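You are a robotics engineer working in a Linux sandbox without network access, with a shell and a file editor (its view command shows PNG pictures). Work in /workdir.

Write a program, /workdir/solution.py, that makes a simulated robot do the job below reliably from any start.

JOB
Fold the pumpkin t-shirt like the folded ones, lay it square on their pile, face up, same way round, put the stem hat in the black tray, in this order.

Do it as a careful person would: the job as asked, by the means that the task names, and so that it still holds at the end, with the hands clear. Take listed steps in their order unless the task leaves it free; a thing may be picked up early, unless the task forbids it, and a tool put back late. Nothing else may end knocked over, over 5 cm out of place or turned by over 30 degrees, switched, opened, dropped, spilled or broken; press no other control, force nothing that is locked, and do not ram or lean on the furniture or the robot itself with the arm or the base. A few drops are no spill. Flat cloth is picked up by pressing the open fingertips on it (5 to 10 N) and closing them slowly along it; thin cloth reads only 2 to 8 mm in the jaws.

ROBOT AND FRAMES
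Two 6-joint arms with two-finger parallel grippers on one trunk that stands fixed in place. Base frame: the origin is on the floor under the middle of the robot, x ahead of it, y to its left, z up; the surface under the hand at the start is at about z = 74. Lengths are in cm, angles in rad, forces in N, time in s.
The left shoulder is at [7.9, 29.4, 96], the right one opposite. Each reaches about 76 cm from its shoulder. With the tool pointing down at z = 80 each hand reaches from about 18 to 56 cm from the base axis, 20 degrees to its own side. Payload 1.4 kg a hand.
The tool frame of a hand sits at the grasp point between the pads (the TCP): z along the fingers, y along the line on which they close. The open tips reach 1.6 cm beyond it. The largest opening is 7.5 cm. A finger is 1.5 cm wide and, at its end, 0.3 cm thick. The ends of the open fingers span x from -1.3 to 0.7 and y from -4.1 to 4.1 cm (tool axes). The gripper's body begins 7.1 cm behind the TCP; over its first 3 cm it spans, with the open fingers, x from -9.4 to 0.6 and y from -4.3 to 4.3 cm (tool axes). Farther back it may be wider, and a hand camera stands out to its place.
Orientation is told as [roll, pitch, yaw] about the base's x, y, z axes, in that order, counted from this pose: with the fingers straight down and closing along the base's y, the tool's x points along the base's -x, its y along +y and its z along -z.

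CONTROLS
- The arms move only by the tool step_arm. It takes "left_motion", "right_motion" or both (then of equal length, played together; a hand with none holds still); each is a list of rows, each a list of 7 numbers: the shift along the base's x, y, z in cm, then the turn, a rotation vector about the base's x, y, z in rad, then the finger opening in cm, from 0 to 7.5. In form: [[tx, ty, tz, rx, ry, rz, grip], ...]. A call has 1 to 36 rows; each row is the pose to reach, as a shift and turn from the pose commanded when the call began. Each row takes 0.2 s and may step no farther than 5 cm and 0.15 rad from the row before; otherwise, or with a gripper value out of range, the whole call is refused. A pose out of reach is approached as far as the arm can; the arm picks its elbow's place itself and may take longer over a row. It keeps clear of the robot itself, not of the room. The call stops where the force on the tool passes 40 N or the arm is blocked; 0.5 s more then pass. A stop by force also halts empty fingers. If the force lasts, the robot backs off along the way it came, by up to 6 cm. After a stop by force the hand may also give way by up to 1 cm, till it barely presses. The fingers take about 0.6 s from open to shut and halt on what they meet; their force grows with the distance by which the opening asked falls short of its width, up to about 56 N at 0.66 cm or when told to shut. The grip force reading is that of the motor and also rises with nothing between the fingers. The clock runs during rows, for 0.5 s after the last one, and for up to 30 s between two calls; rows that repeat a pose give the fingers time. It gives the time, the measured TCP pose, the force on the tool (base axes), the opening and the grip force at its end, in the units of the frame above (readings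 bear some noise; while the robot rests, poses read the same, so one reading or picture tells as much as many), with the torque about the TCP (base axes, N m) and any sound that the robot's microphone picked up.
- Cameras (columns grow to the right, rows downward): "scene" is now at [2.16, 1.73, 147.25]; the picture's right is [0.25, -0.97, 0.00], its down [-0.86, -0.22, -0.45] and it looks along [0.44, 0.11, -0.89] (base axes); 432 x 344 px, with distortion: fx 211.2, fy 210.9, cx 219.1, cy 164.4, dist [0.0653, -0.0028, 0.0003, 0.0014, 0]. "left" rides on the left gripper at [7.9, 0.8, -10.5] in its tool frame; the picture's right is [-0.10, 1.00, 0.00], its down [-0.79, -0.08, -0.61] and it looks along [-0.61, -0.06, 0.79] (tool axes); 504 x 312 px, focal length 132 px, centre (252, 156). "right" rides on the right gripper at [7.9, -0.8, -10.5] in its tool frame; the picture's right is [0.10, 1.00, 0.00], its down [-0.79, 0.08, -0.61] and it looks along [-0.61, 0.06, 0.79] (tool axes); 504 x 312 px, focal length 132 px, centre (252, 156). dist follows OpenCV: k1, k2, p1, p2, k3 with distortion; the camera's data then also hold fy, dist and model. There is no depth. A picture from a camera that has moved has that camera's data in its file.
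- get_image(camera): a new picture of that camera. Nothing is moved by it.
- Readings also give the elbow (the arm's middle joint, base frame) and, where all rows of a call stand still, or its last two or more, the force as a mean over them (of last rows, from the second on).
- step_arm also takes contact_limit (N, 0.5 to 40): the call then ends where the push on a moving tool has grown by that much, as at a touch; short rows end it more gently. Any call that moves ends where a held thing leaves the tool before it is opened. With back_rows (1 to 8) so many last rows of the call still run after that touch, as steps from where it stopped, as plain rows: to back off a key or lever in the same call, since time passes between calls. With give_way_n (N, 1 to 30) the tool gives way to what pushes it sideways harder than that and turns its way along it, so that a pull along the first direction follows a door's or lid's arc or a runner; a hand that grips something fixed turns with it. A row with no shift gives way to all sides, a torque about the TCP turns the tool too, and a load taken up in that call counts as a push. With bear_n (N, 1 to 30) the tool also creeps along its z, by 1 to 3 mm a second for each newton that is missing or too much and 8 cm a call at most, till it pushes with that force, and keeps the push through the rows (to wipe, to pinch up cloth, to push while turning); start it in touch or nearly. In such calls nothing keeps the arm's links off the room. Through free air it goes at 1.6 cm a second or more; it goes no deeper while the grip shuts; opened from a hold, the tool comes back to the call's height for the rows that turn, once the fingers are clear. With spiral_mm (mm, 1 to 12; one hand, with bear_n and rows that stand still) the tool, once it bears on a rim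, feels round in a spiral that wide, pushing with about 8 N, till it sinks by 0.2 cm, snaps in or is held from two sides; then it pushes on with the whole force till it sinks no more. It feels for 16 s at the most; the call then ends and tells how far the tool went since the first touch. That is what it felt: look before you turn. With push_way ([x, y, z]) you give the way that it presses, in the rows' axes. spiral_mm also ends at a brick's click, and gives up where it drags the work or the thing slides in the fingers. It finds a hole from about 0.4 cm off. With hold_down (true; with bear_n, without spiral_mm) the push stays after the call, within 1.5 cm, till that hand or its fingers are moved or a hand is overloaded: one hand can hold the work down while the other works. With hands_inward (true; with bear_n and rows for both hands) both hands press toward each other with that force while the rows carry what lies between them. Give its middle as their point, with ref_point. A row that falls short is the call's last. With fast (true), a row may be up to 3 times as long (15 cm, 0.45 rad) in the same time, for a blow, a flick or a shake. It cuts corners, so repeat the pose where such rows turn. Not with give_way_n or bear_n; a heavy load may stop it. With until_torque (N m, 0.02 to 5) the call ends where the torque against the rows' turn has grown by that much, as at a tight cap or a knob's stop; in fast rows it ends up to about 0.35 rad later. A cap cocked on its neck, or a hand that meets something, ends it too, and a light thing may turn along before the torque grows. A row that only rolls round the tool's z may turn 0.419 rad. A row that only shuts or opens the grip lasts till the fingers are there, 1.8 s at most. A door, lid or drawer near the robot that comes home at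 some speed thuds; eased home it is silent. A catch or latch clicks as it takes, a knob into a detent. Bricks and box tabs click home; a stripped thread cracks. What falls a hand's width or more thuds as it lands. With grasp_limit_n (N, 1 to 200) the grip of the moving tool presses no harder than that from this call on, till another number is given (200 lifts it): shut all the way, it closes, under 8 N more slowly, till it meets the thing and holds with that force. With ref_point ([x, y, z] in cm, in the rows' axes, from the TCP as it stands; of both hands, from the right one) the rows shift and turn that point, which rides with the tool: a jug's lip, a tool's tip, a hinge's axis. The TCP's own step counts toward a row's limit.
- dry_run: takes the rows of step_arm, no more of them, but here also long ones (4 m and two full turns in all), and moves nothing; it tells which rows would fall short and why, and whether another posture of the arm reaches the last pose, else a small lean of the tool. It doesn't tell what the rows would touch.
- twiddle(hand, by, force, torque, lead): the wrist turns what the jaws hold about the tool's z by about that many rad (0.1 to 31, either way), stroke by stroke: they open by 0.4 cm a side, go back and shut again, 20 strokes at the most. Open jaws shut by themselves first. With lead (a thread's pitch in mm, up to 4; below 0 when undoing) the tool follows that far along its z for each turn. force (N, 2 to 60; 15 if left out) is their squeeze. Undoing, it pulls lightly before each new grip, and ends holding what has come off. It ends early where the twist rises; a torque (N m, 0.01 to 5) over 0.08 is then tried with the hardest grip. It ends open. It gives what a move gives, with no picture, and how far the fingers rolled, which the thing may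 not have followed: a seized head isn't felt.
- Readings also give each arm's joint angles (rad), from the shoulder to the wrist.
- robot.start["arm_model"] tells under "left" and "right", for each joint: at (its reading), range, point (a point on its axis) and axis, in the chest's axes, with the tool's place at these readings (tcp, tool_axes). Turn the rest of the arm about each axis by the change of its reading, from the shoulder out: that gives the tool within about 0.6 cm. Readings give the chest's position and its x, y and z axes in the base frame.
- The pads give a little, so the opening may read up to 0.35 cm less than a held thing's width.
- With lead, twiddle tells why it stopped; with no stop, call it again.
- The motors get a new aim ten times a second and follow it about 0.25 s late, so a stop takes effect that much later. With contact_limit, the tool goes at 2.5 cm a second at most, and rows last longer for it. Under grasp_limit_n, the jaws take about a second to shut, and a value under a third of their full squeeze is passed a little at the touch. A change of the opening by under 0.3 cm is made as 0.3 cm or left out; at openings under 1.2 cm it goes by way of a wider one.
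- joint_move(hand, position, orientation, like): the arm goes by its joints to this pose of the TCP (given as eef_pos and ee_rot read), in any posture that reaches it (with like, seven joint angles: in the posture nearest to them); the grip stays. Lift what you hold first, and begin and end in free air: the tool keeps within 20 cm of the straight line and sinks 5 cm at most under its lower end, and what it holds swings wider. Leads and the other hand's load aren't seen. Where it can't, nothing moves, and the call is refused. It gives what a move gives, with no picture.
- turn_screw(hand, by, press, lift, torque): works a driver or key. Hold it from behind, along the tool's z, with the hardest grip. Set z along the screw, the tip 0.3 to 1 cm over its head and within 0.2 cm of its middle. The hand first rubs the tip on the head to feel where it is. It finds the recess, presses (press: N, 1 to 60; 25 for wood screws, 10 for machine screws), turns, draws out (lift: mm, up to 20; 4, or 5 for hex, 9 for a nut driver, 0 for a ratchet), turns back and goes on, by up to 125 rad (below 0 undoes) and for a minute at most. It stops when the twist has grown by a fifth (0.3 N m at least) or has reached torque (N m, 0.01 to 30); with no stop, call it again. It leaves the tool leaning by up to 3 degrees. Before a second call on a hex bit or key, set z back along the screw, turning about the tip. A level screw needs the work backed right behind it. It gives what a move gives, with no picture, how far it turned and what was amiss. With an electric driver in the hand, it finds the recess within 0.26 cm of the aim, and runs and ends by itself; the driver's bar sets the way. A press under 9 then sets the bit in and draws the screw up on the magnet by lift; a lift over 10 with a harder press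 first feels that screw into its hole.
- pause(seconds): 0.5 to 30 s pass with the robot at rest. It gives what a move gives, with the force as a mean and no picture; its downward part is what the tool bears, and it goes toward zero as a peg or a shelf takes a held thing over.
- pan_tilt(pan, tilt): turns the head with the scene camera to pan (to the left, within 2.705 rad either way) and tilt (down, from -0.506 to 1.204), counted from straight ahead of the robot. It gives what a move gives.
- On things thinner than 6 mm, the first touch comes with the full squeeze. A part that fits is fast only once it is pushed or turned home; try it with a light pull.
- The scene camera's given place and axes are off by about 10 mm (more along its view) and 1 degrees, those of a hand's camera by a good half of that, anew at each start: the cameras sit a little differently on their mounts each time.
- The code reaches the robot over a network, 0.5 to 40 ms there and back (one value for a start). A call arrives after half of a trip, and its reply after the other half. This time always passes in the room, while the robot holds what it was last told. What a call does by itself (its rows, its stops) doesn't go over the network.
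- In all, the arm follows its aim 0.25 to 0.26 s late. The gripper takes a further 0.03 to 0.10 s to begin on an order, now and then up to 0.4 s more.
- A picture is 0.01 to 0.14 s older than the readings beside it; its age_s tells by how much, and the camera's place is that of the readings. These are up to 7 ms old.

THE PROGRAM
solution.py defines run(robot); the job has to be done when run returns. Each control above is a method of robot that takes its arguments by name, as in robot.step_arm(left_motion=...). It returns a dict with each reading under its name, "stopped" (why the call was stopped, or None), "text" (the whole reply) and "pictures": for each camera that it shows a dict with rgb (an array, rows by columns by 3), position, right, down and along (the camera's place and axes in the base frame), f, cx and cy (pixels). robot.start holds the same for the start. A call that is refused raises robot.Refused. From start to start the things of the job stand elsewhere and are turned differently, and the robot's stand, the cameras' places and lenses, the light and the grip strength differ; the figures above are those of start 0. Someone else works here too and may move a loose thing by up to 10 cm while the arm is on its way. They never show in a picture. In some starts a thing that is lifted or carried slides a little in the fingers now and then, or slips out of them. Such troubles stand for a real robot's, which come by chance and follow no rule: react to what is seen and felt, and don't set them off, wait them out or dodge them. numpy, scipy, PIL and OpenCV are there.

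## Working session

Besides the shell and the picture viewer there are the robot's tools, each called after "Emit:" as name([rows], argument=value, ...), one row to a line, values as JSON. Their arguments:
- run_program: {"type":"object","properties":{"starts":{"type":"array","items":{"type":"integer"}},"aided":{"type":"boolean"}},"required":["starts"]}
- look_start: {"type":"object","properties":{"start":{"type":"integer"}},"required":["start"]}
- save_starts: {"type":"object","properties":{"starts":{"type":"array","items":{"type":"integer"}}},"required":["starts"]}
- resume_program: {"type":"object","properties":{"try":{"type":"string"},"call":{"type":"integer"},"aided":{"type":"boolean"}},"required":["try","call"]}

Start 0 reads:
time_s: 0.0
left_eef_pos: [34.67, 19.33, 95.37]
left_ee_rot: [0.001, -0.012, 0.0]
left_force: [-0.7, 0.1, 0.3]
left_wrist_torque: [0.0, 0.01, 0.0]
left_opening: 7.51
left_finger_force: 0.1
left_joint angles: [0.316, 0.281, 0.0, 1.607, 1.243, 1.576, 0.316]
left_elbow: [14.89, 27.11, 121.41]
right_eef_pos: [30.56, -13.38, 95.29]
right_ee_rot: [0.009, -0.002, 0.0]
right_force: [0.5, 0.2, 0.4]
right_wrist_torque: [0.0, -0.03, -0.01]
right_opening: 7.51
right_finger_force: 0.1
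right_joint angles: [0.518, 0.236, 0.0, 1.669, 1.232, 1.566, 0.518]
right_elbow: [13.12, -26.0, 121.7]
chest position: [0.01, -0.01, 95.99]
chest axes: [[1.0, 0.0, 0.0], [0.0, 1.0, 0.0], [0.0, 0.0, 1.0]]
head pan, tilt: [0.25, 1.103]
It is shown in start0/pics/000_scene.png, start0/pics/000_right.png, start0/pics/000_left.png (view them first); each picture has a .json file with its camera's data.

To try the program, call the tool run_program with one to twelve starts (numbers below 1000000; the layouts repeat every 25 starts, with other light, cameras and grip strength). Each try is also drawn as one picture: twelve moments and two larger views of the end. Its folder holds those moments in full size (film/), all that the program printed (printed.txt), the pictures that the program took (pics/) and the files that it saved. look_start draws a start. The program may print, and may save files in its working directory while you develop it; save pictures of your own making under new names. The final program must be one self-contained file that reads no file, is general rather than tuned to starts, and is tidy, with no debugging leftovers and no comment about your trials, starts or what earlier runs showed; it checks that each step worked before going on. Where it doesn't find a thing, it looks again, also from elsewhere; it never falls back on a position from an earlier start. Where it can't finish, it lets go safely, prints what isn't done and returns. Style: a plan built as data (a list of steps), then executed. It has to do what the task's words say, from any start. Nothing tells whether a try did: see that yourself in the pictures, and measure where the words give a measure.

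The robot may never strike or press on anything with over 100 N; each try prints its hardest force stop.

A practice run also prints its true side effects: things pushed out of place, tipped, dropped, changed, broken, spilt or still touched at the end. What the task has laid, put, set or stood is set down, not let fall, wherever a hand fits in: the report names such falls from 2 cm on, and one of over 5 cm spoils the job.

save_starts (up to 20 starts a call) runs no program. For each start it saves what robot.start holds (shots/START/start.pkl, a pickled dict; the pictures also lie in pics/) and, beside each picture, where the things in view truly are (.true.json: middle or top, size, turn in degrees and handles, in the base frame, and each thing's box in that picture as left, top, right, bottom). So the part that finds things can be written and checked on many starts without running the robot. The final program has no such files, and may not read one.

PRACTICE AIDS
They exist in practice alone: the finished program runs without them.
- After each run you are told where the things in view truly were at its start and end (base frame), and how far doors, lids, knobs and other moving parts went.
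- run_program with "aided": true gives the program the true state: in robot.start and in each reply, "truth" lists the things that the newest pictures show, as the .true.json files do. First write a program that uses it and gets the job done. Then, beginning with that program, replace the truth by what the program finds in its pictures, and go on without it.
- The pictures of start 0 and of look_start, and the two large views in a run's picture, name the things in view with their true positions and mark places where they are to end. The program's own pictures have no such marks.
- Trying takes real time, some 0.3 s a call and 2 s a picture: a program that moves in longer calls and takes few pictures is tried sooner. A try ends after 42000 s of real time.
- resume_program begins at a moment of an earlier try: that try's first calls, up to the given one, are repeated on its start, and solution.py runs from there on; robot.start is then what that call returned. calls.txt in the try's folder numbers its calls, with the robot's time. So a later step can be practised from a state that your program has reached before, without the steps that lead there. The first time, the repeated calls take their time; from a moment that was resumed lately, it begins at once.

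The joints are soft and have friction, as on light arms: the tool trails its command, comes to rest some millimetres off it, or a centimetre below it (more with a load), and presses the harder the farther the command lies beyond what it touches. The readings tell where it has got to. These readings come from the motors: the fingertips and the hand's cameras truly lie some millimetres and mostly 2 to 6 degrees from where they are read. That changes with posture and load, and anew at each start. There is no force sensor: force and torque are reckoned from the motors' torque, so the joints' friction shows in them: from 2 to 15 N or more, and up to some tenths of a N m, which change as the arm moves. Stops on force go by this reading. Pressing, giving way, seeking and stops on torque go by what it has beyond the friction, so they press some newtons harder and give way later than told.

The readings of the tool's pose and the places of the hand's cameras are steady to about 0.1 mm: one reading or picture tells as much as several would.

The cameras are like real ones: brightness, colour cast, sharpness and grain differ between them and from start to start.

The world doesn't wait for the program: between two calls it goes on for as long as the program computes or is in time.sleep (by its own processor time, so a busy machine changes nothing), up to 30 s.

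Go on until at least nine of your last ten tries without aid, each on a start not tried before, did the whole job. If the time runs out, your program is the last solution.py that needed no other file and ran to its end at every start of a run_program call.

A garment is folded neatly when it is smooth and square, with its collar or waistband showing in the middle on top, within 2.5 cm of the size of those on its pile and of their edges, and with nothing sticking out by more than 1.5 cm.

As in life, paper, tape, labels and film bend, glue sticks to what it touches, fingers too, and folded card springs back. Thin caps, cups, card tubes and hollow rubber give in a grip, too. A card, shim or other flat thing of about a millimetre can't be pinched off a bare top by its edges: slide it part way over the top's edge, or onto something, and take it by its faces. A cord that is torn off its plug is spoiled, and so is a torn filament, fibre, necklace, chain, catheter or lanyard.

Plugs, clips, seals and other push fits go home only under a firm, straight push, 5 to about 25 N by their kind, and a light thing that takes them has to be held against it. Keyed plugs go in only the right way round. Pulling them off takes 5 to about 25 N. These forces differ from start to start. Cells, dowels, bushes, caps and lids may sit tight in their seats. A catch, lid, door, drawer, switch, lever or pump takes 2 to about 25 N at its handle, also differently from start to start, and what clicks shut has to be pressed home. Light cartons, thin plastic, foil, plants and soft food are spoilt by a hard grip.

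```bash
cd /workdir; ls -laR . | head -50; cat start0/pics/*.json; nproc; free -g; python3 -c "import numpy, scipy, cv2, PIL; print(numpy.__version__, scipy.__version__, cv2.__version__, PIL.__version__)"
```

```text
.:
total 16
drwxr-xr-x  4 agent agent 4096 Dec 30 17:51 .
drwxr-xr-x 22 root  root  4096 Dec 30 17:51 ..
drwxr-xr-x  2 agent agent 4096 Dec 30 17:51 pics
drwxr-xr-x  3 agent agent 4096 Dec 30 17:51 start0

./pics:
total 8
drwxr-xr-x 2 agent agent 4096 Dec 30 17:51 .
drwxr-xr-x 4 agent agent 4096 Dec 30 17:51 ..

./start0:
total 12
drwxr-xr-x 3 agent agent 4096 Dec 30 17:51 .
drwxr-xr-x 4 agent agent 4096 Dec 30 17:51 ..
drwxr-xr-x 2 agent agent 4096 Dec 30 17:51 pics

./start0/pics:
total 624
drwxr-xr-x 2 agent agent   4096 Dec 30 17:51 .
drwxr-xr-x 3 agent agent   4096 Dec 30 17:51 ..
-rw-r--r-- 1 agent agent    195 Jan  1  1970 000_left.json
-rw-r--r-- 1 agent agent 214153 Jan  1  1970 000_left.png
-rw-r--r-- 1 agent agent    196 Jan  1  1970 000_right.json
-rw-r--r-- 1 agent agent 200844 Jan  1  1970 000_right.png
-rw-r--r-- 1 agent agent    271 Jan  1  1970 000_scene.json
-rw-r--r-- 1 agent agent 193334 Jan  1  1970 000_scene.png
{"position": [26.68, 20.01, 105.77], "right": [0.0973, 0.9953, 0.0024], "down": [0.7791, -0.0776, 0.622], "along": [0.6193, -0.0587, -0.783], "f": 132.1, "cx": 252.0, "cy": 156.0, "age_s": 0.037}{"position": [22.69, -14.25, 105.75], "right": [-0.0965, 0.9954, 0.0068], "down": [0.7859, 0.072, 0.6142], "along": [0.6108, 0.0645, -0.7891], "f": 132.1, "cx": 252.0, "cy": 156.0, "age_s": 0.046}{"position": [2.16, 1.73, 147.25], "right": [0.2472, -0.969, 0.0], "down": [-0.8649, -0.2207, -0.4509], "along": [0.4369, 0.1115, -0.8926], "f": 211.2, "cx": 219.1, "cy": 164.4, "fy": 210.9, "dist": [0.0653, -0.0028, 0.0003, 0.0014, 0], "model":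 "radial", "age_s": 0.042}2
               total        used        free      shared  buff/cache   available
Mem:               3           0           3           0           0           3
Swap:              0           0           0
2.3.5 1.16.1 4.12.0 12.3.0
```

View /workdir/start0/pics/000_scene.png

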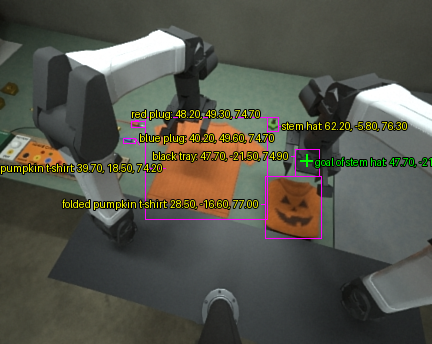

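View /workdir/start0/pics/000_left.png

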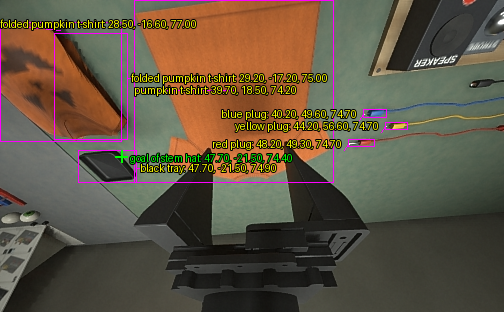

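View /workdir/start0/pics/000_right.png

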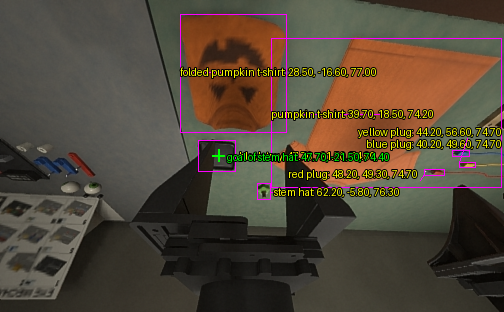

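Emit:
save_starts(starts=[0,1,2,3,4,5,6,7,8,9,10,11])

```text
shots/0: start.pkl, pics/000_scene.true.json, pics/000_right.true.json, pics/000_left.true.json
shots/1: start.pkl, pics/000_scene.true.json, pics/000_right.true.json, pics/000_left.true.json
shots/2: start.pkl, pics/000_scene.true.json, pics/000_right.true.json, pics/000_left.true.json
shots/3: start.pkl, pics/000_scene.true.json, pics/000_right.true.json, pics/000_left.true.json
shots/4: start.pkl, pics/000_scene.true.json, pics/000_right.true.json, pics/000_left.true.json
shots/5: start.pkl, pics/000_scene.true.json, pics/000_right.true.json, pics/000_left.true.json
shots/6: start.pkl, pics/000_scene.true.json, pics/000_right.true.json, pics/000_left.true.json
shots/7: start.pkl, pics/000_scene.true.json, pics/000_right.true.json, pics/000_left.true.json
shots/8: start.pkl, pics/000_scene.true.json, pics/000_right.true.json, pics/000_left.true.json
shots/9: start.pkl, pics/000_scene.true.json, pics/000_right.true.json, pics/000_left.true.json
shots/10: start.pkl, pics/000_scene.true.json, pics/000_right.true.json, pics/000_left.true.json
shots/11: start.pkl, pics/000_scene.true.json, pics/000_right.true.json, pics/000_left.true.json
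```

Emit:
look_start(start=1)

```text
time_s: 0.0
left_eef_pos: [34.67, 18.91, 97.27]
left_ee_rot: [-0.009, -0.004, 0.0]
left_force: [0.2, -1.0, 0.0]
left_wrist_torque: [0.02, -0.01, 0.0]
left_opening: 7.5
left_finger_force: 0.0
left_joint angles: [0.321, 0.288, 0.0, 1.522, 1.325, 1.564, 0.319]
left_elbow: [15.01, 27.01, 121.3]
right_eef_pos: [36.07, -47.13, 95.32]
right_ee_rot: [-0.01, -0.005, -0.003]
right_force: [0.3, 0.3, 0.7]
right_wrist_torque: [0.01, 0.01, -0.01]
right_opening: 7.5
right_finger_force: 0.0
right_joint angles: [-0.457, 0.431, 0.0, 1.403, 1.297, 1.578, -0.454]
right_elbow: [17.68, -35.8, 120.01]
chest position: [-0.0, 0.0, 96.01]
chest axes: [[1.0, 0.0, 0.0], [0.0, 1.0, 0.0], [0.0, 0.0, 1.0]]
head pan, tilt: [0.304, 1.051]
pictures: runs/002_start1/pics/000_scene.png, runs/002_start1/pics/000_right.png, runs/002_start1/pics/000_left.png
```

```bash
cd /workdir; cat shots/0/pics/000_scene.true.json; echo; python3 -c "
import pickle
s=pickle.load(open('shots/0/start.pkl','rb'))
for k,v in s.items():
    if k=='pictures':
        for c,p in v.items(): print(c,{a:(b if a!='rgb' else b.shape) for a,b in p.items()})
    else: print(k,repr(v))
"; ls shots/0/pics
```

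```text
{"time_s": 0.0, "things": [{"name": "pumpkin t-shirt", "centre": [39.7, 18.5, 74.2], "corners": [[49.8, 41.5, 74.3], [19.2, 33.6, 74.3], [19.2, 3.4, 74.2], [49.8, -4.5, 74.3]], "top_z": 74.8, "own_corners": [[19.2, 3.4, 74.2], [19.2, 33.6, 74.3], [49.8, 41.5, 74.3], [49.8, -4.5, 74.3]], "lies_open": 1.0, "neck": [57.7, 18.5, 74.2], "box": [145, 117, 267, 219]}, {"name": "stem hat", "centre": [62.2, -5.8, 76.3], "size": [4.8, 4.8, 4.6], "yaw": 137.0, "tilt": 0, "foot_top_z": [74.0, 78.6], "box": [267, 117, 278, 131]}, {"name": "tray", "top": [47.7, -21.5, 74.4], "size": [9.4, 9.4], "yaw": -90.0}, {"name": "folded pumpkin t-shirt", "centre": [28.5, -16.6, 77.0], "size": [18.0, 19.9, 2.0], "yaw": -89.0, "tilt": 0, "foot_top_z": [76.0, 78.1], "box": [265, 176, 321, 238]}, {"name": "folded pumpkin t-shirt", "centre": [29.2, -17.2, 75.0], "size": [18.0, 19.9, 2.0], "yaw": -91.0, "tilt": 0, "foot_top_z": [73.7, 76.2]}, {"name": "black tray", "centre": [47.7, -21.5, 74.9], "size": [10.0, 10.0, 1.8], "yaw": -90.0, "tilt": 0, "foot_top_z": [74.0, 75.8], "box": [295, 149, 319, 176]}, {"name": "blue plug", "centre": [40.2, 49.6, 74.7], "size": [1.4, 1.4, 5.0], "yaw": 90.0, "tilt": 90, "foot_top_z": [74.0, 75.4], "box": [123, 138, 135, 143]}, {"name": "red plug", "centre": [48.2, 49.3, 74.7], "size": [1.4, 1.4, 6.6], "yaw": 90.0, "tilt": 90, "foot_top_z": [74.0, 75.4], "box": [131, 121, 145, 127]}, {"name": "yellow plug", "centre": [44.2, 56.6, 74.7], "size": [1.4, 1.4, 5.0], "yaw": 90.0, "tilt": 90, "foot_top_z": [74.0, 75.4]}]}
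stopped None
text 'time_s: 0.0\nleft_eef_pos: [34.67, 19.33, 95.37]\nleft_ee_rot: [0.001, -0.012, 0.0]\nleft_force: [-0.7, 0.1, 0.3]\nleft_wrist_torque: [0.0, 0.01, 0.0]\nleft_opening: 7.51\nleft_finger_force: 0.1\nleft_joint angles: [0.316, 0.281, 0.0, 1.607, 1.243, 1.576, 0.316]\nleft_elbow: [14.89, 27.11, 121.41]\nright_eef_pos: [30.56, -13.38, 95.29]\nright_ee_rot: [0.009, -0.002, 0.0]\nright_force: [0.5, 0.2, 0.4]\nright_wrist_torque: [0.0, -0.03, -0.01]\nright_opening: 7.51\nright_finger_force: 0.1\nright_joint angles: [0.518, 0.236, 0.0, 1.669, 1.232, 1.566, 0.518]\nright_elbow: [13.12, -26.0, 121.7]\nchest position: [0.01, -0.01, 95.99]\nchest axes: [[1.0, 0.0, 0.0], [0.0, 1.0, 0.0], [0.0, 0.0, 1.0]]\nhead pan, tilt: [0.25, 1.103]'
time_s 0.0
left_eef_pos [34.67, 19.33, 95.37]
left_ee_rot [0.001, -0.012, 0.0]
left_force [-0.7, 0.1, 0.3]
left_wrist_torque [0.0, 0.01, 0.0]
left_opening 7.51
left_finger_force 0.1
left_joint angles [0.316, 0.281, 0.0, 1.607, 1.243, 1.576, 0.316]
left_elbow [14.89, 27.11, 121.41]
right_eef_pos [30.56, -13.38, 95.29]
right_ee_rot [0.009, -0.002, 0.0]
right_force [0.5, 0.2, 0.4]
right_wrist_torque [0.0, -0.03, -0.01]
right_opening 7.51
right_finger_force 0.1
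right_joint angles [0.518, 0.236, 0.0, 1.669, 1.232, 1.566, 0.518]
right_elbow [13.12, -26.0, 121.7]
chest position [0.01, -0.01, 95.99]
chest axes [[1.0, 0.0, 0.0], [0.0, 1.0, 0.0], [0.0, 0.0, 1.0]]
head pan, tilt [0.25, 1.103]
scene {'position': array([  2.16,   1.73, 147.25]), 'right': array([ 0.2472, -0.969 ,  0.    ]), 'down': array([-0.8649, -0.2207, -0.4509]), 'along': array([ 0.4369,  0.1115, -0.8926]), 'f': 211.2, 'cx': 219.1, 'cy': 164.4, 'fy': 210.9, 'dist': array([ 0.0653, -0.0028,  0.0003,  0.0014,  0.    ]), 'model': 'radial', 'age_s': 0.042, 'rgb': (344, 432, 3)}
right {'position': array([ 22.69, -14.25, 105.75]), 'right': array([-0.0965,  0.9954,  0.0068]), 'down': array([0.7859, 0.072 , 0.6142]), 'along': array([ 0.6108,  0.0645, -0.7891]), 'f': 132.1, 'cx': 252.0, 'cy': 156.0, 'age_s': 0.046, 'rgb': (312, 504, 3)}
left {'position': array([ 26.68,  20.01, 105.77]), 'right': array([0.0973, 0.9953, 0.0024]), 'down': array([ 0.7791, -0.0776,  0.622 ]), 'along': array([ 0.6193, -0.0587, -0.783 ]), 'f': 132.1, 'cx': 252.0, 'cy': 156.0, 'age_s': 0.037, 'rgb': (312, 504, 3)}
arm_model {'left': {'at': [0.31503, 0.28117, 0.0, 1.60692, 1.24233, 1.57656, 0.31573], 'range': [[-2.58309, 3.01942], [-1.53589, 2.05949], [0.0, 0.0], [0.03491, 3.05433], [-1.53589, 1.53589], [0.03491, 3.10669], [-2.05949, 2.05949]], 'point': [[6.0, 30.0, -4.09], [7.9, 29.38, 0.0], [7.9, 29.38, 0.0], [14.87, 27.11, 25.36], [38.78, 19.31, 23.42], [42.61, 18.07, 16.07], [38.9, 19.3, 12.49]], 'axis': [[0.0, 0.0, -1.0], [0.3099, 0.9508, 0.0], [0.0, 0.0, 0.0], [0.3099, 0.9508, 0.0], [0.3099, 0.9508, 0.0], [0.9507, -0.3099, 0.0113], [-0.0125, -0.002, 0.9999]], 'slides': [False, False, False, False, False, False, False], 'tcp': [34.67, 19.32, -0.66], 'tool_axes': [[-0.9999, -0.0006, -0.0125], [-0.0007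, 1.0, 0.002], [0.0125, 0.002, -0.9999]]}, 'right': {'at': [0.51819, 0.2351, 0.0, 1.66906, 1.23203, 1.56486, 0.51871], 'range': [[-2.58309, 3.01942], [-1.53589, 2.05949], [0.0, 0.0], [0.03491, 3.05433], [-1.53589, 1.53589], [0.03491, 3.10669], [-2.05949, 2.05949]], 'point': [[6.0, -30.0, -4.09], [7.74, -29.01, 0.0], [7.74, -29.01, 0.0], [13.08, -25.96, 25.67], [34.89, -13.52, 23.33], [38.36, -11.55, 15.95], [34.94, -13.48, 12.4]], 'axis': [[0.0, 0.0, 1.0], [-0.4953, 0.8687, 0.0], [0.0, 0.0, 0.0], [-0.4953, 0.8687, 0.0], [-0.4953, 0.8687, 0.0], [-0.8687, -0.4953, -0.0054], [0.0018, 0.0079, -1.0]], 'slides': [False, False, False, False, False, False, False], 'tcp': [30.56, -13.37, -0.71], 'tool_axes': [[-1.0, 0.0004, -0.0018], [0.0004, 1.0, 0.0079], [0.0018, 0.0079, -1.0]]}}
000_left.json
000_left.png
000_left.true.json
000_right.json
000_right.png
000_right.true.json
000_scene.json
000_scene.png
000_scene.true.json
```

```bash
cd /workdir; mkdir -p v; python3 -c "
import pickle,cv2,numpy as np
ims=[]
for i in range(12):
    s=pickle.load(open(f'shots/{i}/start.pkl','rb'))
    ims.append(s['pictures']['scene']['rgb'][:,:,::-1])
cv2.imwrite('v/scenes.png',np.vstack([np.hstack(ims[i:i+4]) for i in range(0,12,4)]))
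s=pickle.load(open(f'shots/0/start.pkl','rb'))
for c in ['scene','left','right']:
    cv2.imwrite(f'v/s0_{c}.png',cv2.resize(s['pictures'][c]['rgb'][:,:,::-1],None,fx=3,fy=3,interpolation=cv2.INTER_CUBIC))
"
```

```text
(no output)
```

View /workdir/v/scenes.png

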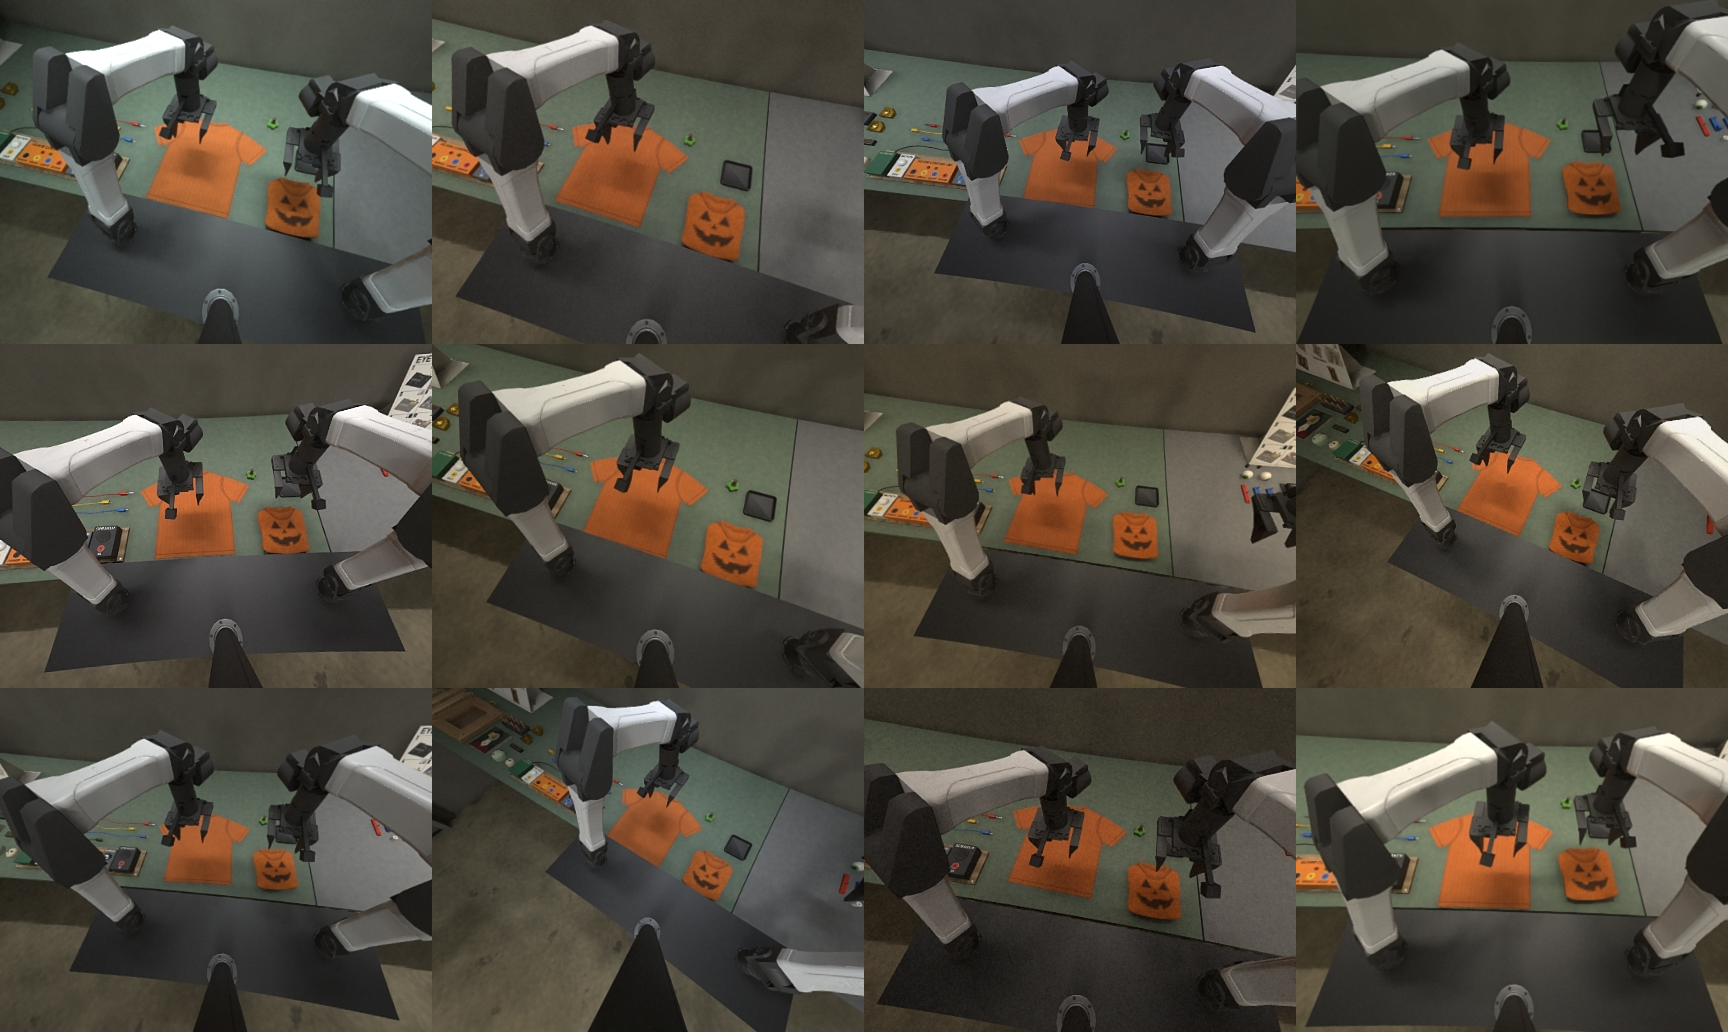

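View /workdir/v/s0_right.png

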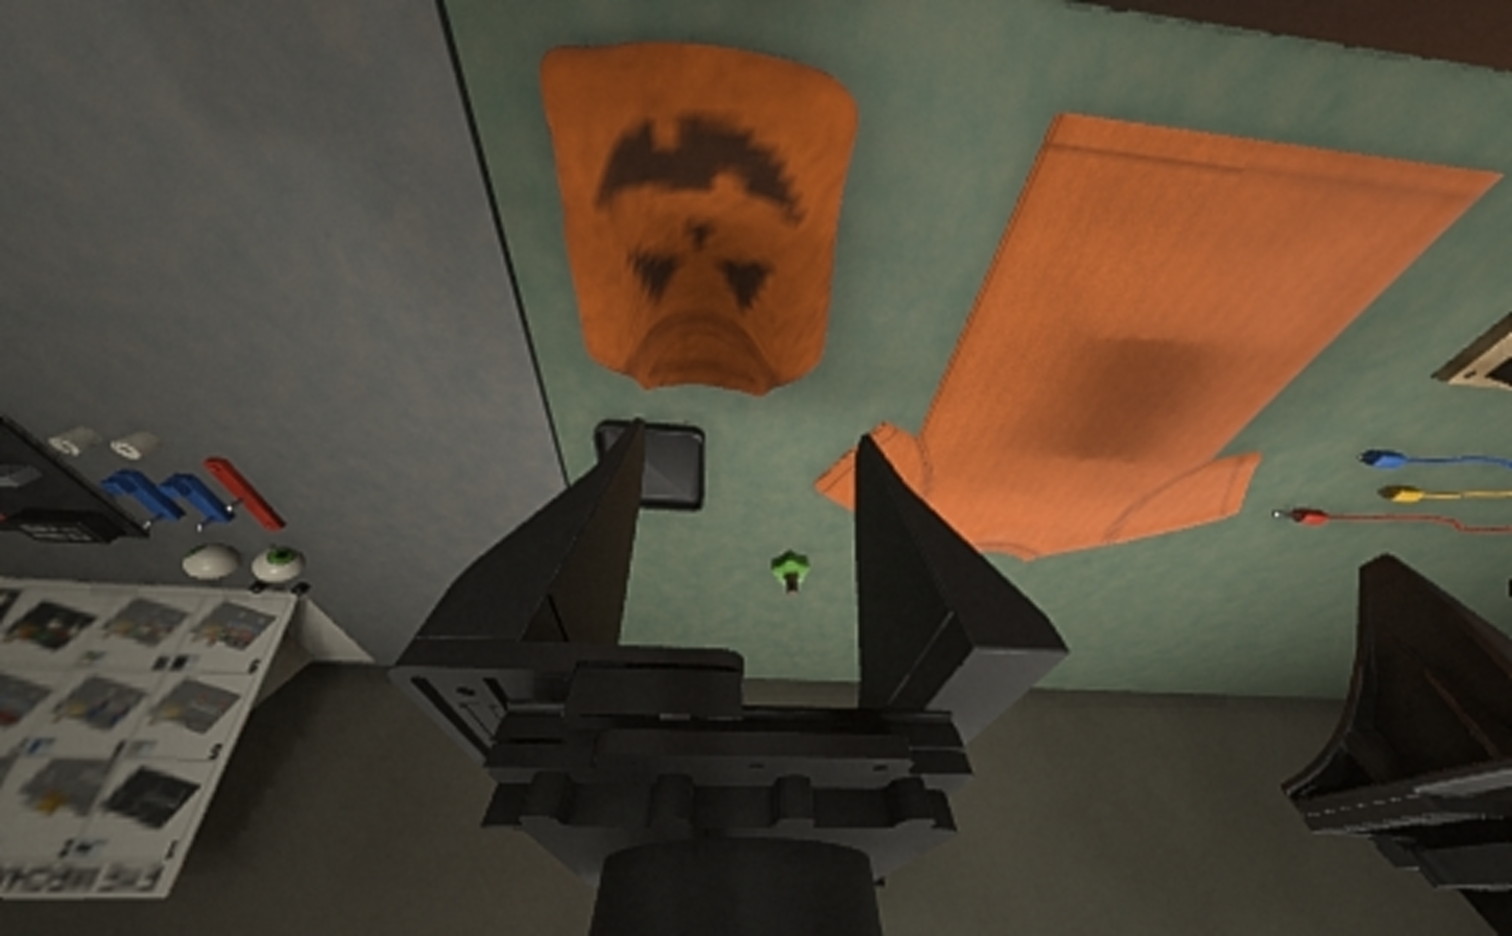

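```bash
cd /workdir; python3 -c "
import json,glob
for i in range(12):
    seen={}
    for c in ['scene','left','right']:
        for t in json.load(open(f'shots/{i}/pics/000_{c}.true.json'))['things']:
            t.pop('box',None); seen[(t['name'],str(t.get('centre')))]=t
    print('--',i)
    for t in seen.values():
        if t['name']=='pumpkin t-shirt': print('  shirt',t['centre'],[c[:2] for c in t['own_corners']],t['neck'])
        elif t['name']=='tray': pass
        else: print('  ',t['name'],t.get('centre'),t.get('size'),t.get('yaw'),t.get('foot_top_z'))
"
```

```text
-- 0
  shirt [39.7, 18.5, 74.2] [[19.2, 3.4], [19.2, 33.6], [49.8, 41.5], [49.8, -4.5]] [57.7, 18.5, 74.2]
   stem hat [62.2, -5.8, 76.3] [4.8, 4.8, 4.6] 137.0 [74.0, 78.6]
   folded pumpkin t-shirt [28.5, -16.6, 77.0] [18.0, 19.9, 2.0] -89.0 [76.0, 78.1]
   folded pumpkin t-shirt [29.2, -17.2, 75.0] [18.0, 19.9, 2.0] -91.0 [73.7, 76.2]
   black tray [47.7, -21.5, 74.9] [10.0, 10.0, 1.8] -90.0 [74.0, 75.8]
   blue plug [40.2, 49.6, 74.7] [1.4, 1.4, 5.0] 90.0 [74.0, 75.4]
   red plug [48.2, 49.3, 74.7] [1.4, 1.4, 6.6] 90.0 [74.0, 75.4]
   yellow plug [44.2, 56.6, 74.7] [1.4, 1.4, 5.0] 90.0 [74.0, 75.4]
-- 1
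  shirt [41.1, 25.0, 74.2] [[20.3, 10.3], [20.8, 40.4], [51.5, 47.9], [50.8, 1.8]] [59.1, 24.7, 74.2]
   stem hat [57.7, 2.3, 76.3] [4.8, 4.8, 4.6] -64.0 [74.0, 78.6]
   red tie bar [55.7, -58.8, 75.2] [9.6, 1.6, 2.4] 0.0 [74.0, 76.4]
   blue eye lever [56.5, -63.5, 75.3] [6.3, 1.8, 2.6] 0.0 [74.0, 76.6]
   blue eye lever [56.5, -68.5, 75.3] [6.3, 1.8, 2.6] 0.0 [74.0, 76.6]
   folded pumpkin t-shirt [28.0, -11.1, 77.0] [18.0, 19.9, 2.0] -90.0 [76.0, 78.1]
   eyeball [65.7, -60.8, 75.7] [4.0, 4.0, 3.4] -125.0 [74.0, 77.3]
   folded pumpkin t-shirt [28.6, -11.7, 75.0] [18.0, 19.9, 2.0] -93.0 [73.7, 76.2]
   black tray [47.7, -16.5, 74.9] [10.0, 10.0, 1.8] -90.0 [74.0, 75.8]
   eyeball [65.7, -68.0, 75.7] [4.0, 4.0, 3.4] -65.0 [74.0, 77.3]
   blue plug [40.2, 54.6, 74.7] [1.4, 1.4, 5.0] 90.0 [74.0, 75.4]
   red plug [48.2, 54.3, 74.7] [1.4, 1.4, 6.6] 90.0 [74.0, 75.4]
-- 2
  shirt [38.0, 15.1, 74.2] [[18.2, -0.8], [16.8, 29.3], [47.1, 38.6], [49.1, -7.4]] [56.0, 15.9, 74.2]
   stem hat [56.0, -11.6, 76.3] [4.8, 4.8, 4.6] -92.0 [74.0, 78.6]
   folded pumpkin t-shirt [28.5, -21.6, 77.0] [18.0, 19.9, 2.0] -89.0 [76.0, 78.1]
   folded pumpkin t-shirt [29.2, -22.2, 75.0] [18.0, 19.9, 2.0] -91.0 [73.7, 76.2]
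   black tray [47.7, -26.5, 74.9] [10.0, 10.0, 1.8] -90.0 [74.0, 75.8]
   blue plug [40.2, 44.6, 74.7] [1.4, 1.4, 5.0] 90.0 [74.0, 75.4]
-- 3
  shirt [43.6, 9.3, 74.2] [[23.3, -6.0], [22.9, 24.1], [53.4, 32.4], [54.0, -13.6]] [61.6, 9.5, 74.2]
   stem hat [60.7, -19.6, 76.3] [4.8, 4.8, 4.6] -112.0 [74.0, 78.6]
   folded pumpkin t-shirt [33.3, -25.8, 77.0] [18.0, 19.9, 2.0] -90.0 [76.0, 78.1]
   folded pumpkin t-shirt [33.9, -26.4, 75.0] [18.0, 19.9, 2.0] -92.0 [73.7, 76.2]
   black tray [52.7, -31.5, 74.9] [10.0, 10.0, 1.8] -90.0 [74.0, 75.8]
   blue plug [45.2, 39.6, 74.7] [1.4, 1.4, 5.0] 90.0 [74.0, 75.4]
   red plug [53.2, 39.3, 74.7] [1.4, 1.4, 6.6] 90.0 [74.0, 75.4]
-- 4
  shirt [40.0, 9.7, 74.2] [[19.6, -5.5], [19.4, 24.6], [49.9, 32.8], [50.2, -13.2]] [58.0, 9.8, 74.2]
   stem hat [55.1, -15.7, 76.3] [4.8, 4.8, 4.6] -140.0 [74.0, 78.6]
   folded pumpkin t-shirt [28.1, -23.9, 77.0] [18.0, 19.9, 2.0] -92.0 [76.0, 78.1]
   folded pumpkin t-shirt [28.7, -24.6, 75.0] [18.0, 19.9, 2.0] -94.0 [73.7, 76.2]
   black tray [47.7, -31.5, 74.9] [10.0, 10.0, 1.8] -90.0 [74.0, 75.8]
   blue plug [40.2, 39.6, 74.7] [1.4, 1.4, 5.0] 90.0 [74.0, 75.4]
   red plug [48.2, 39.3, 74.7] [1.4, 1.4, 6.6] 90.0 [74.0, 75.4]
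   yellow plug [44.2, 46.6, 74.7] [1.4, 1.4, 5.0] 90.0 [74.0, 75.4]
-- 5
  shirt [38.0, 20.1, 74.2] [[18.2, 4.1], [16.8, 34.2], [46.9, 43.6], [49.2, -2.4]] [56.0, 21.0, 74.2]
   stem hat [52.9, -11.2, 76.3] [4.8, 4.8, 4.6] -96.0 [74.0, 78.6]
   folded pumpkin t-shirt [27.6, -14.7, 77.0] [18.0, 19.9, 2.0] -89.0 [76.0, 78.1]
   folded pumpkin t-shirt [28.3, -15.4, 75.0] [18.0, 19.9, 2.0] -92.0 [73.7, 76.2]
   black tray [47.7, -21.5, 74.9] [10.0, 10.0, 1.8] -90.0 [74.0, 75.8]
   red tie bar [55.7, -63.8, 75.2] [9.6, 1.6, 2.4] 0.0 [74.0, 76.4]
   blue plug [40.2, 49.6, 74.7] [1.4, 1.4, 5.0] 90.0 [74.0, 75.4]
-- 6
  shirt [42.7, 19.8, 74.2] [[21.7, 5.3], [22.6, 35.4], [53.5, 42.5], [52.1, -3.5]] [60.7, 19.3, 74.2]
   stem hat [58.6, -9.2, 76.3] [4.8, 4.8, 4.6] -106.0 [74.0, 78.6]
   folded pumpkin t-shirt [33.1, -16.1, 77.0] [18.0, 19.9, 2.0] -88.0 [76.0, 78.1]
   folded pumpkin t-shirt [33.8, -16.7, 75.0] [18.0, 19.9, 2.0] -90.0 [73.7, 76.2]
   blue plug [45.2, 49.6, 74.7] [1.4, 1.4, 5.0] 90.0 [74.0, 75.4]
   red plug [53.2, 49.3, 74.7] [1.4, 1.4, 6.6] 90.0 [74.0, 75.4]
   black tray [52.7, -21.5, 74.9] [10.0, 10.0, 1.8] -90.0 [74.0, 75.8]
-- 7
  shirt [39.7, 23.5, 74.2] [[19.2, 8.4], [19.2, 38.6], [49.8, 46.5], [49.8, 0.5]] [57.7, 23.5, 74.2]
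   stem hat [52.7, -5.8, 76.3] [4.8, 4.8, 4.6] -72.0 [74.0, 78.6]
   folded pumpkin t-shirt [28.2, -11.6, 77.0] [18.0, 19.9, 2.0] -87.0 [76.0, 78.1]
   folded pumpkin t-shirt [28.9, -12.2, 75.0] [18.0, 19.9, 2.0] -89.0 [73.7, 76.2]
   black tray [47.7, -16.5, 74.9] [10.0, 10.0, 1.8] -90.0 [74.0, 75.8]
   blue plug [40.2, 54.6, 74.7] [1.4, 1.4, 5.0] 90.0 [74.0, 75.4]
   red plug [48.2, 54.3, 74.7] [1.4, 1.4, 6.6] 90.0 [74.0, 75.4]
-- 8
  shirt [44.3, 14.6, 74.2] [[24.4, -1.3], [23.2, 28.8], [53.5, 38.0], [55.3, -8.0]] [62.3, 15.3, 74.2]
   stem hat [60.3, -15.6, 76.3] [4.8, 4.8, 4.6] 111.0 [74.0, 78.6]
   folded pumpkin t-shirt [33.4, -19.4, 77.0] [18.0, 19.9, 2.0] -85.0 [76.0, 78.1]
   folded pumpkin t-shirt [34.1, -19.8, 75.0] [18.0, 19.9, 2.0] -87.0 [73.7, 76.2]
   black tray [52.7, -26.5, 74.9] [10.0, 10.0, 1.8] -90.0 [74.0, 75.8]
   blue plug [45.2, 44.6, 74.7] [1.4, 1.4, 5.0] 90.0 [74.0, 75.4]
-- 9
  shirt [37.7, 25.2, 74.2] [[17.7, 9.5], [16.7, 39.6], [47.0, 48.6], [48.5, 2.5]] [55.7, 25.8, 74.2]
   stem hat [55.5, 1.6, 76.3] [4.8, 4.8, 4.6] 169.0 [74.0, 78.6]
   red tie bar [55.7, -58.8, 75.2] [9.6, 1.6, 2.4] 0.0 [74.0, 76.4]
   blue eye lever [56.5, -63.5, 75.3] [6.3, 1.8, 2.6] 0.0 [74.0, 76.6]
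   blue eye lever [56.5, -68.5, 75.3] [6.3, 1.8, 2.6] 0.0 [74.0, 76.6]
   folded pumpkin t-shirt [28.2, -9.8, 77.0] [18.0, 19.9, 2.0] -89.0 [76.0, 78.1]
   eyeball [65.7, -60.8, 75.7] [4.0, 4.0, 3.4] -125.0 [74.0, 77.3]
   black tray [47.7, -16.5, 74.9] [10.0, 10.0, 1.8] -90.0 [74.0, 75.8]
   folded pumpkin t-shirt [28.8, -10.5, 75.0] [18.0, 19.9, 2.0] -92.0 [73.7, 76.2]
   blue plug [40.2, 54.6, 74.7] [1.4, 1.4, 5.0] 90.0 [74.0, 75.4]
   red plug [48.2, 54.3, 74.7] [1.4, 1.4, 6.6] 90.0 [74.0, 75.4]
   eyeball [65.7, -68.0, 75.7] [4.0, 4.0, 3.4] -65.0 [74.0, 77.3]
-- 10
  shirt [47.3, 14.7, 74.2] [[26.2, 0.4], [27.4, 30.5], [58.2, 37.3], [56.5, -8.7]] [65.3, 14.0, 74.2]
   stem hat [56.9, -14.4, 76.3] [4.8, 4.8, 4.6] -6.0 [74.0, 78.6]
   folded pumpkin t-shirt [32.7, -19.5, 77.0] [18.0, 19.9, 2.0] -89.0 [76.0, 78.1]
   folded pumpkin t-shirt [33.4, -20.2, 75.0] [18.0, 19.9, 2.0] -92.0 [73.7, 76.2]
   black tray [52.7, -26.5, 74.9] [10.0, 10.0, 1.8] -90.0 [74.0, 75.8]
   blue plug [45.2, 44.6, 74.7] [1.4, 1.4, 5.0] 90.0 [74.0, 75.4]
   red plug [53.2, 44.3, 74.7] [1.4, 1.4, 6.6] 90.0 [74.0, 75.4]
-- 11
  shirt [40.7, 10.6, 74.2] [[20.2, -4.5], [20.1, 25.6], [50.7, 33.7], [50.9, -12.4]] [58.7, 10.7, 74.2]
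   stem hat [63.7, -19.2, 76.3] [4.8, 4.8, 4.6] 158.0 [74.0, 78.6]
   folded pumpkin t-shirt [32.9, -23.2, 77.0] [18.0, 19.9, 2.0] -85.0 [76.0, 78.1]
   folded pumpkin t-shirt [33.6, -23.7, 75.0] [18.0, 19.9, 2.0] -88.0 [73.7, 76.2]
   black tray [52.7, -31.5, 74.9] [10.0, 10.0, 1.8] -90.0 [74.0, 75.8]
```

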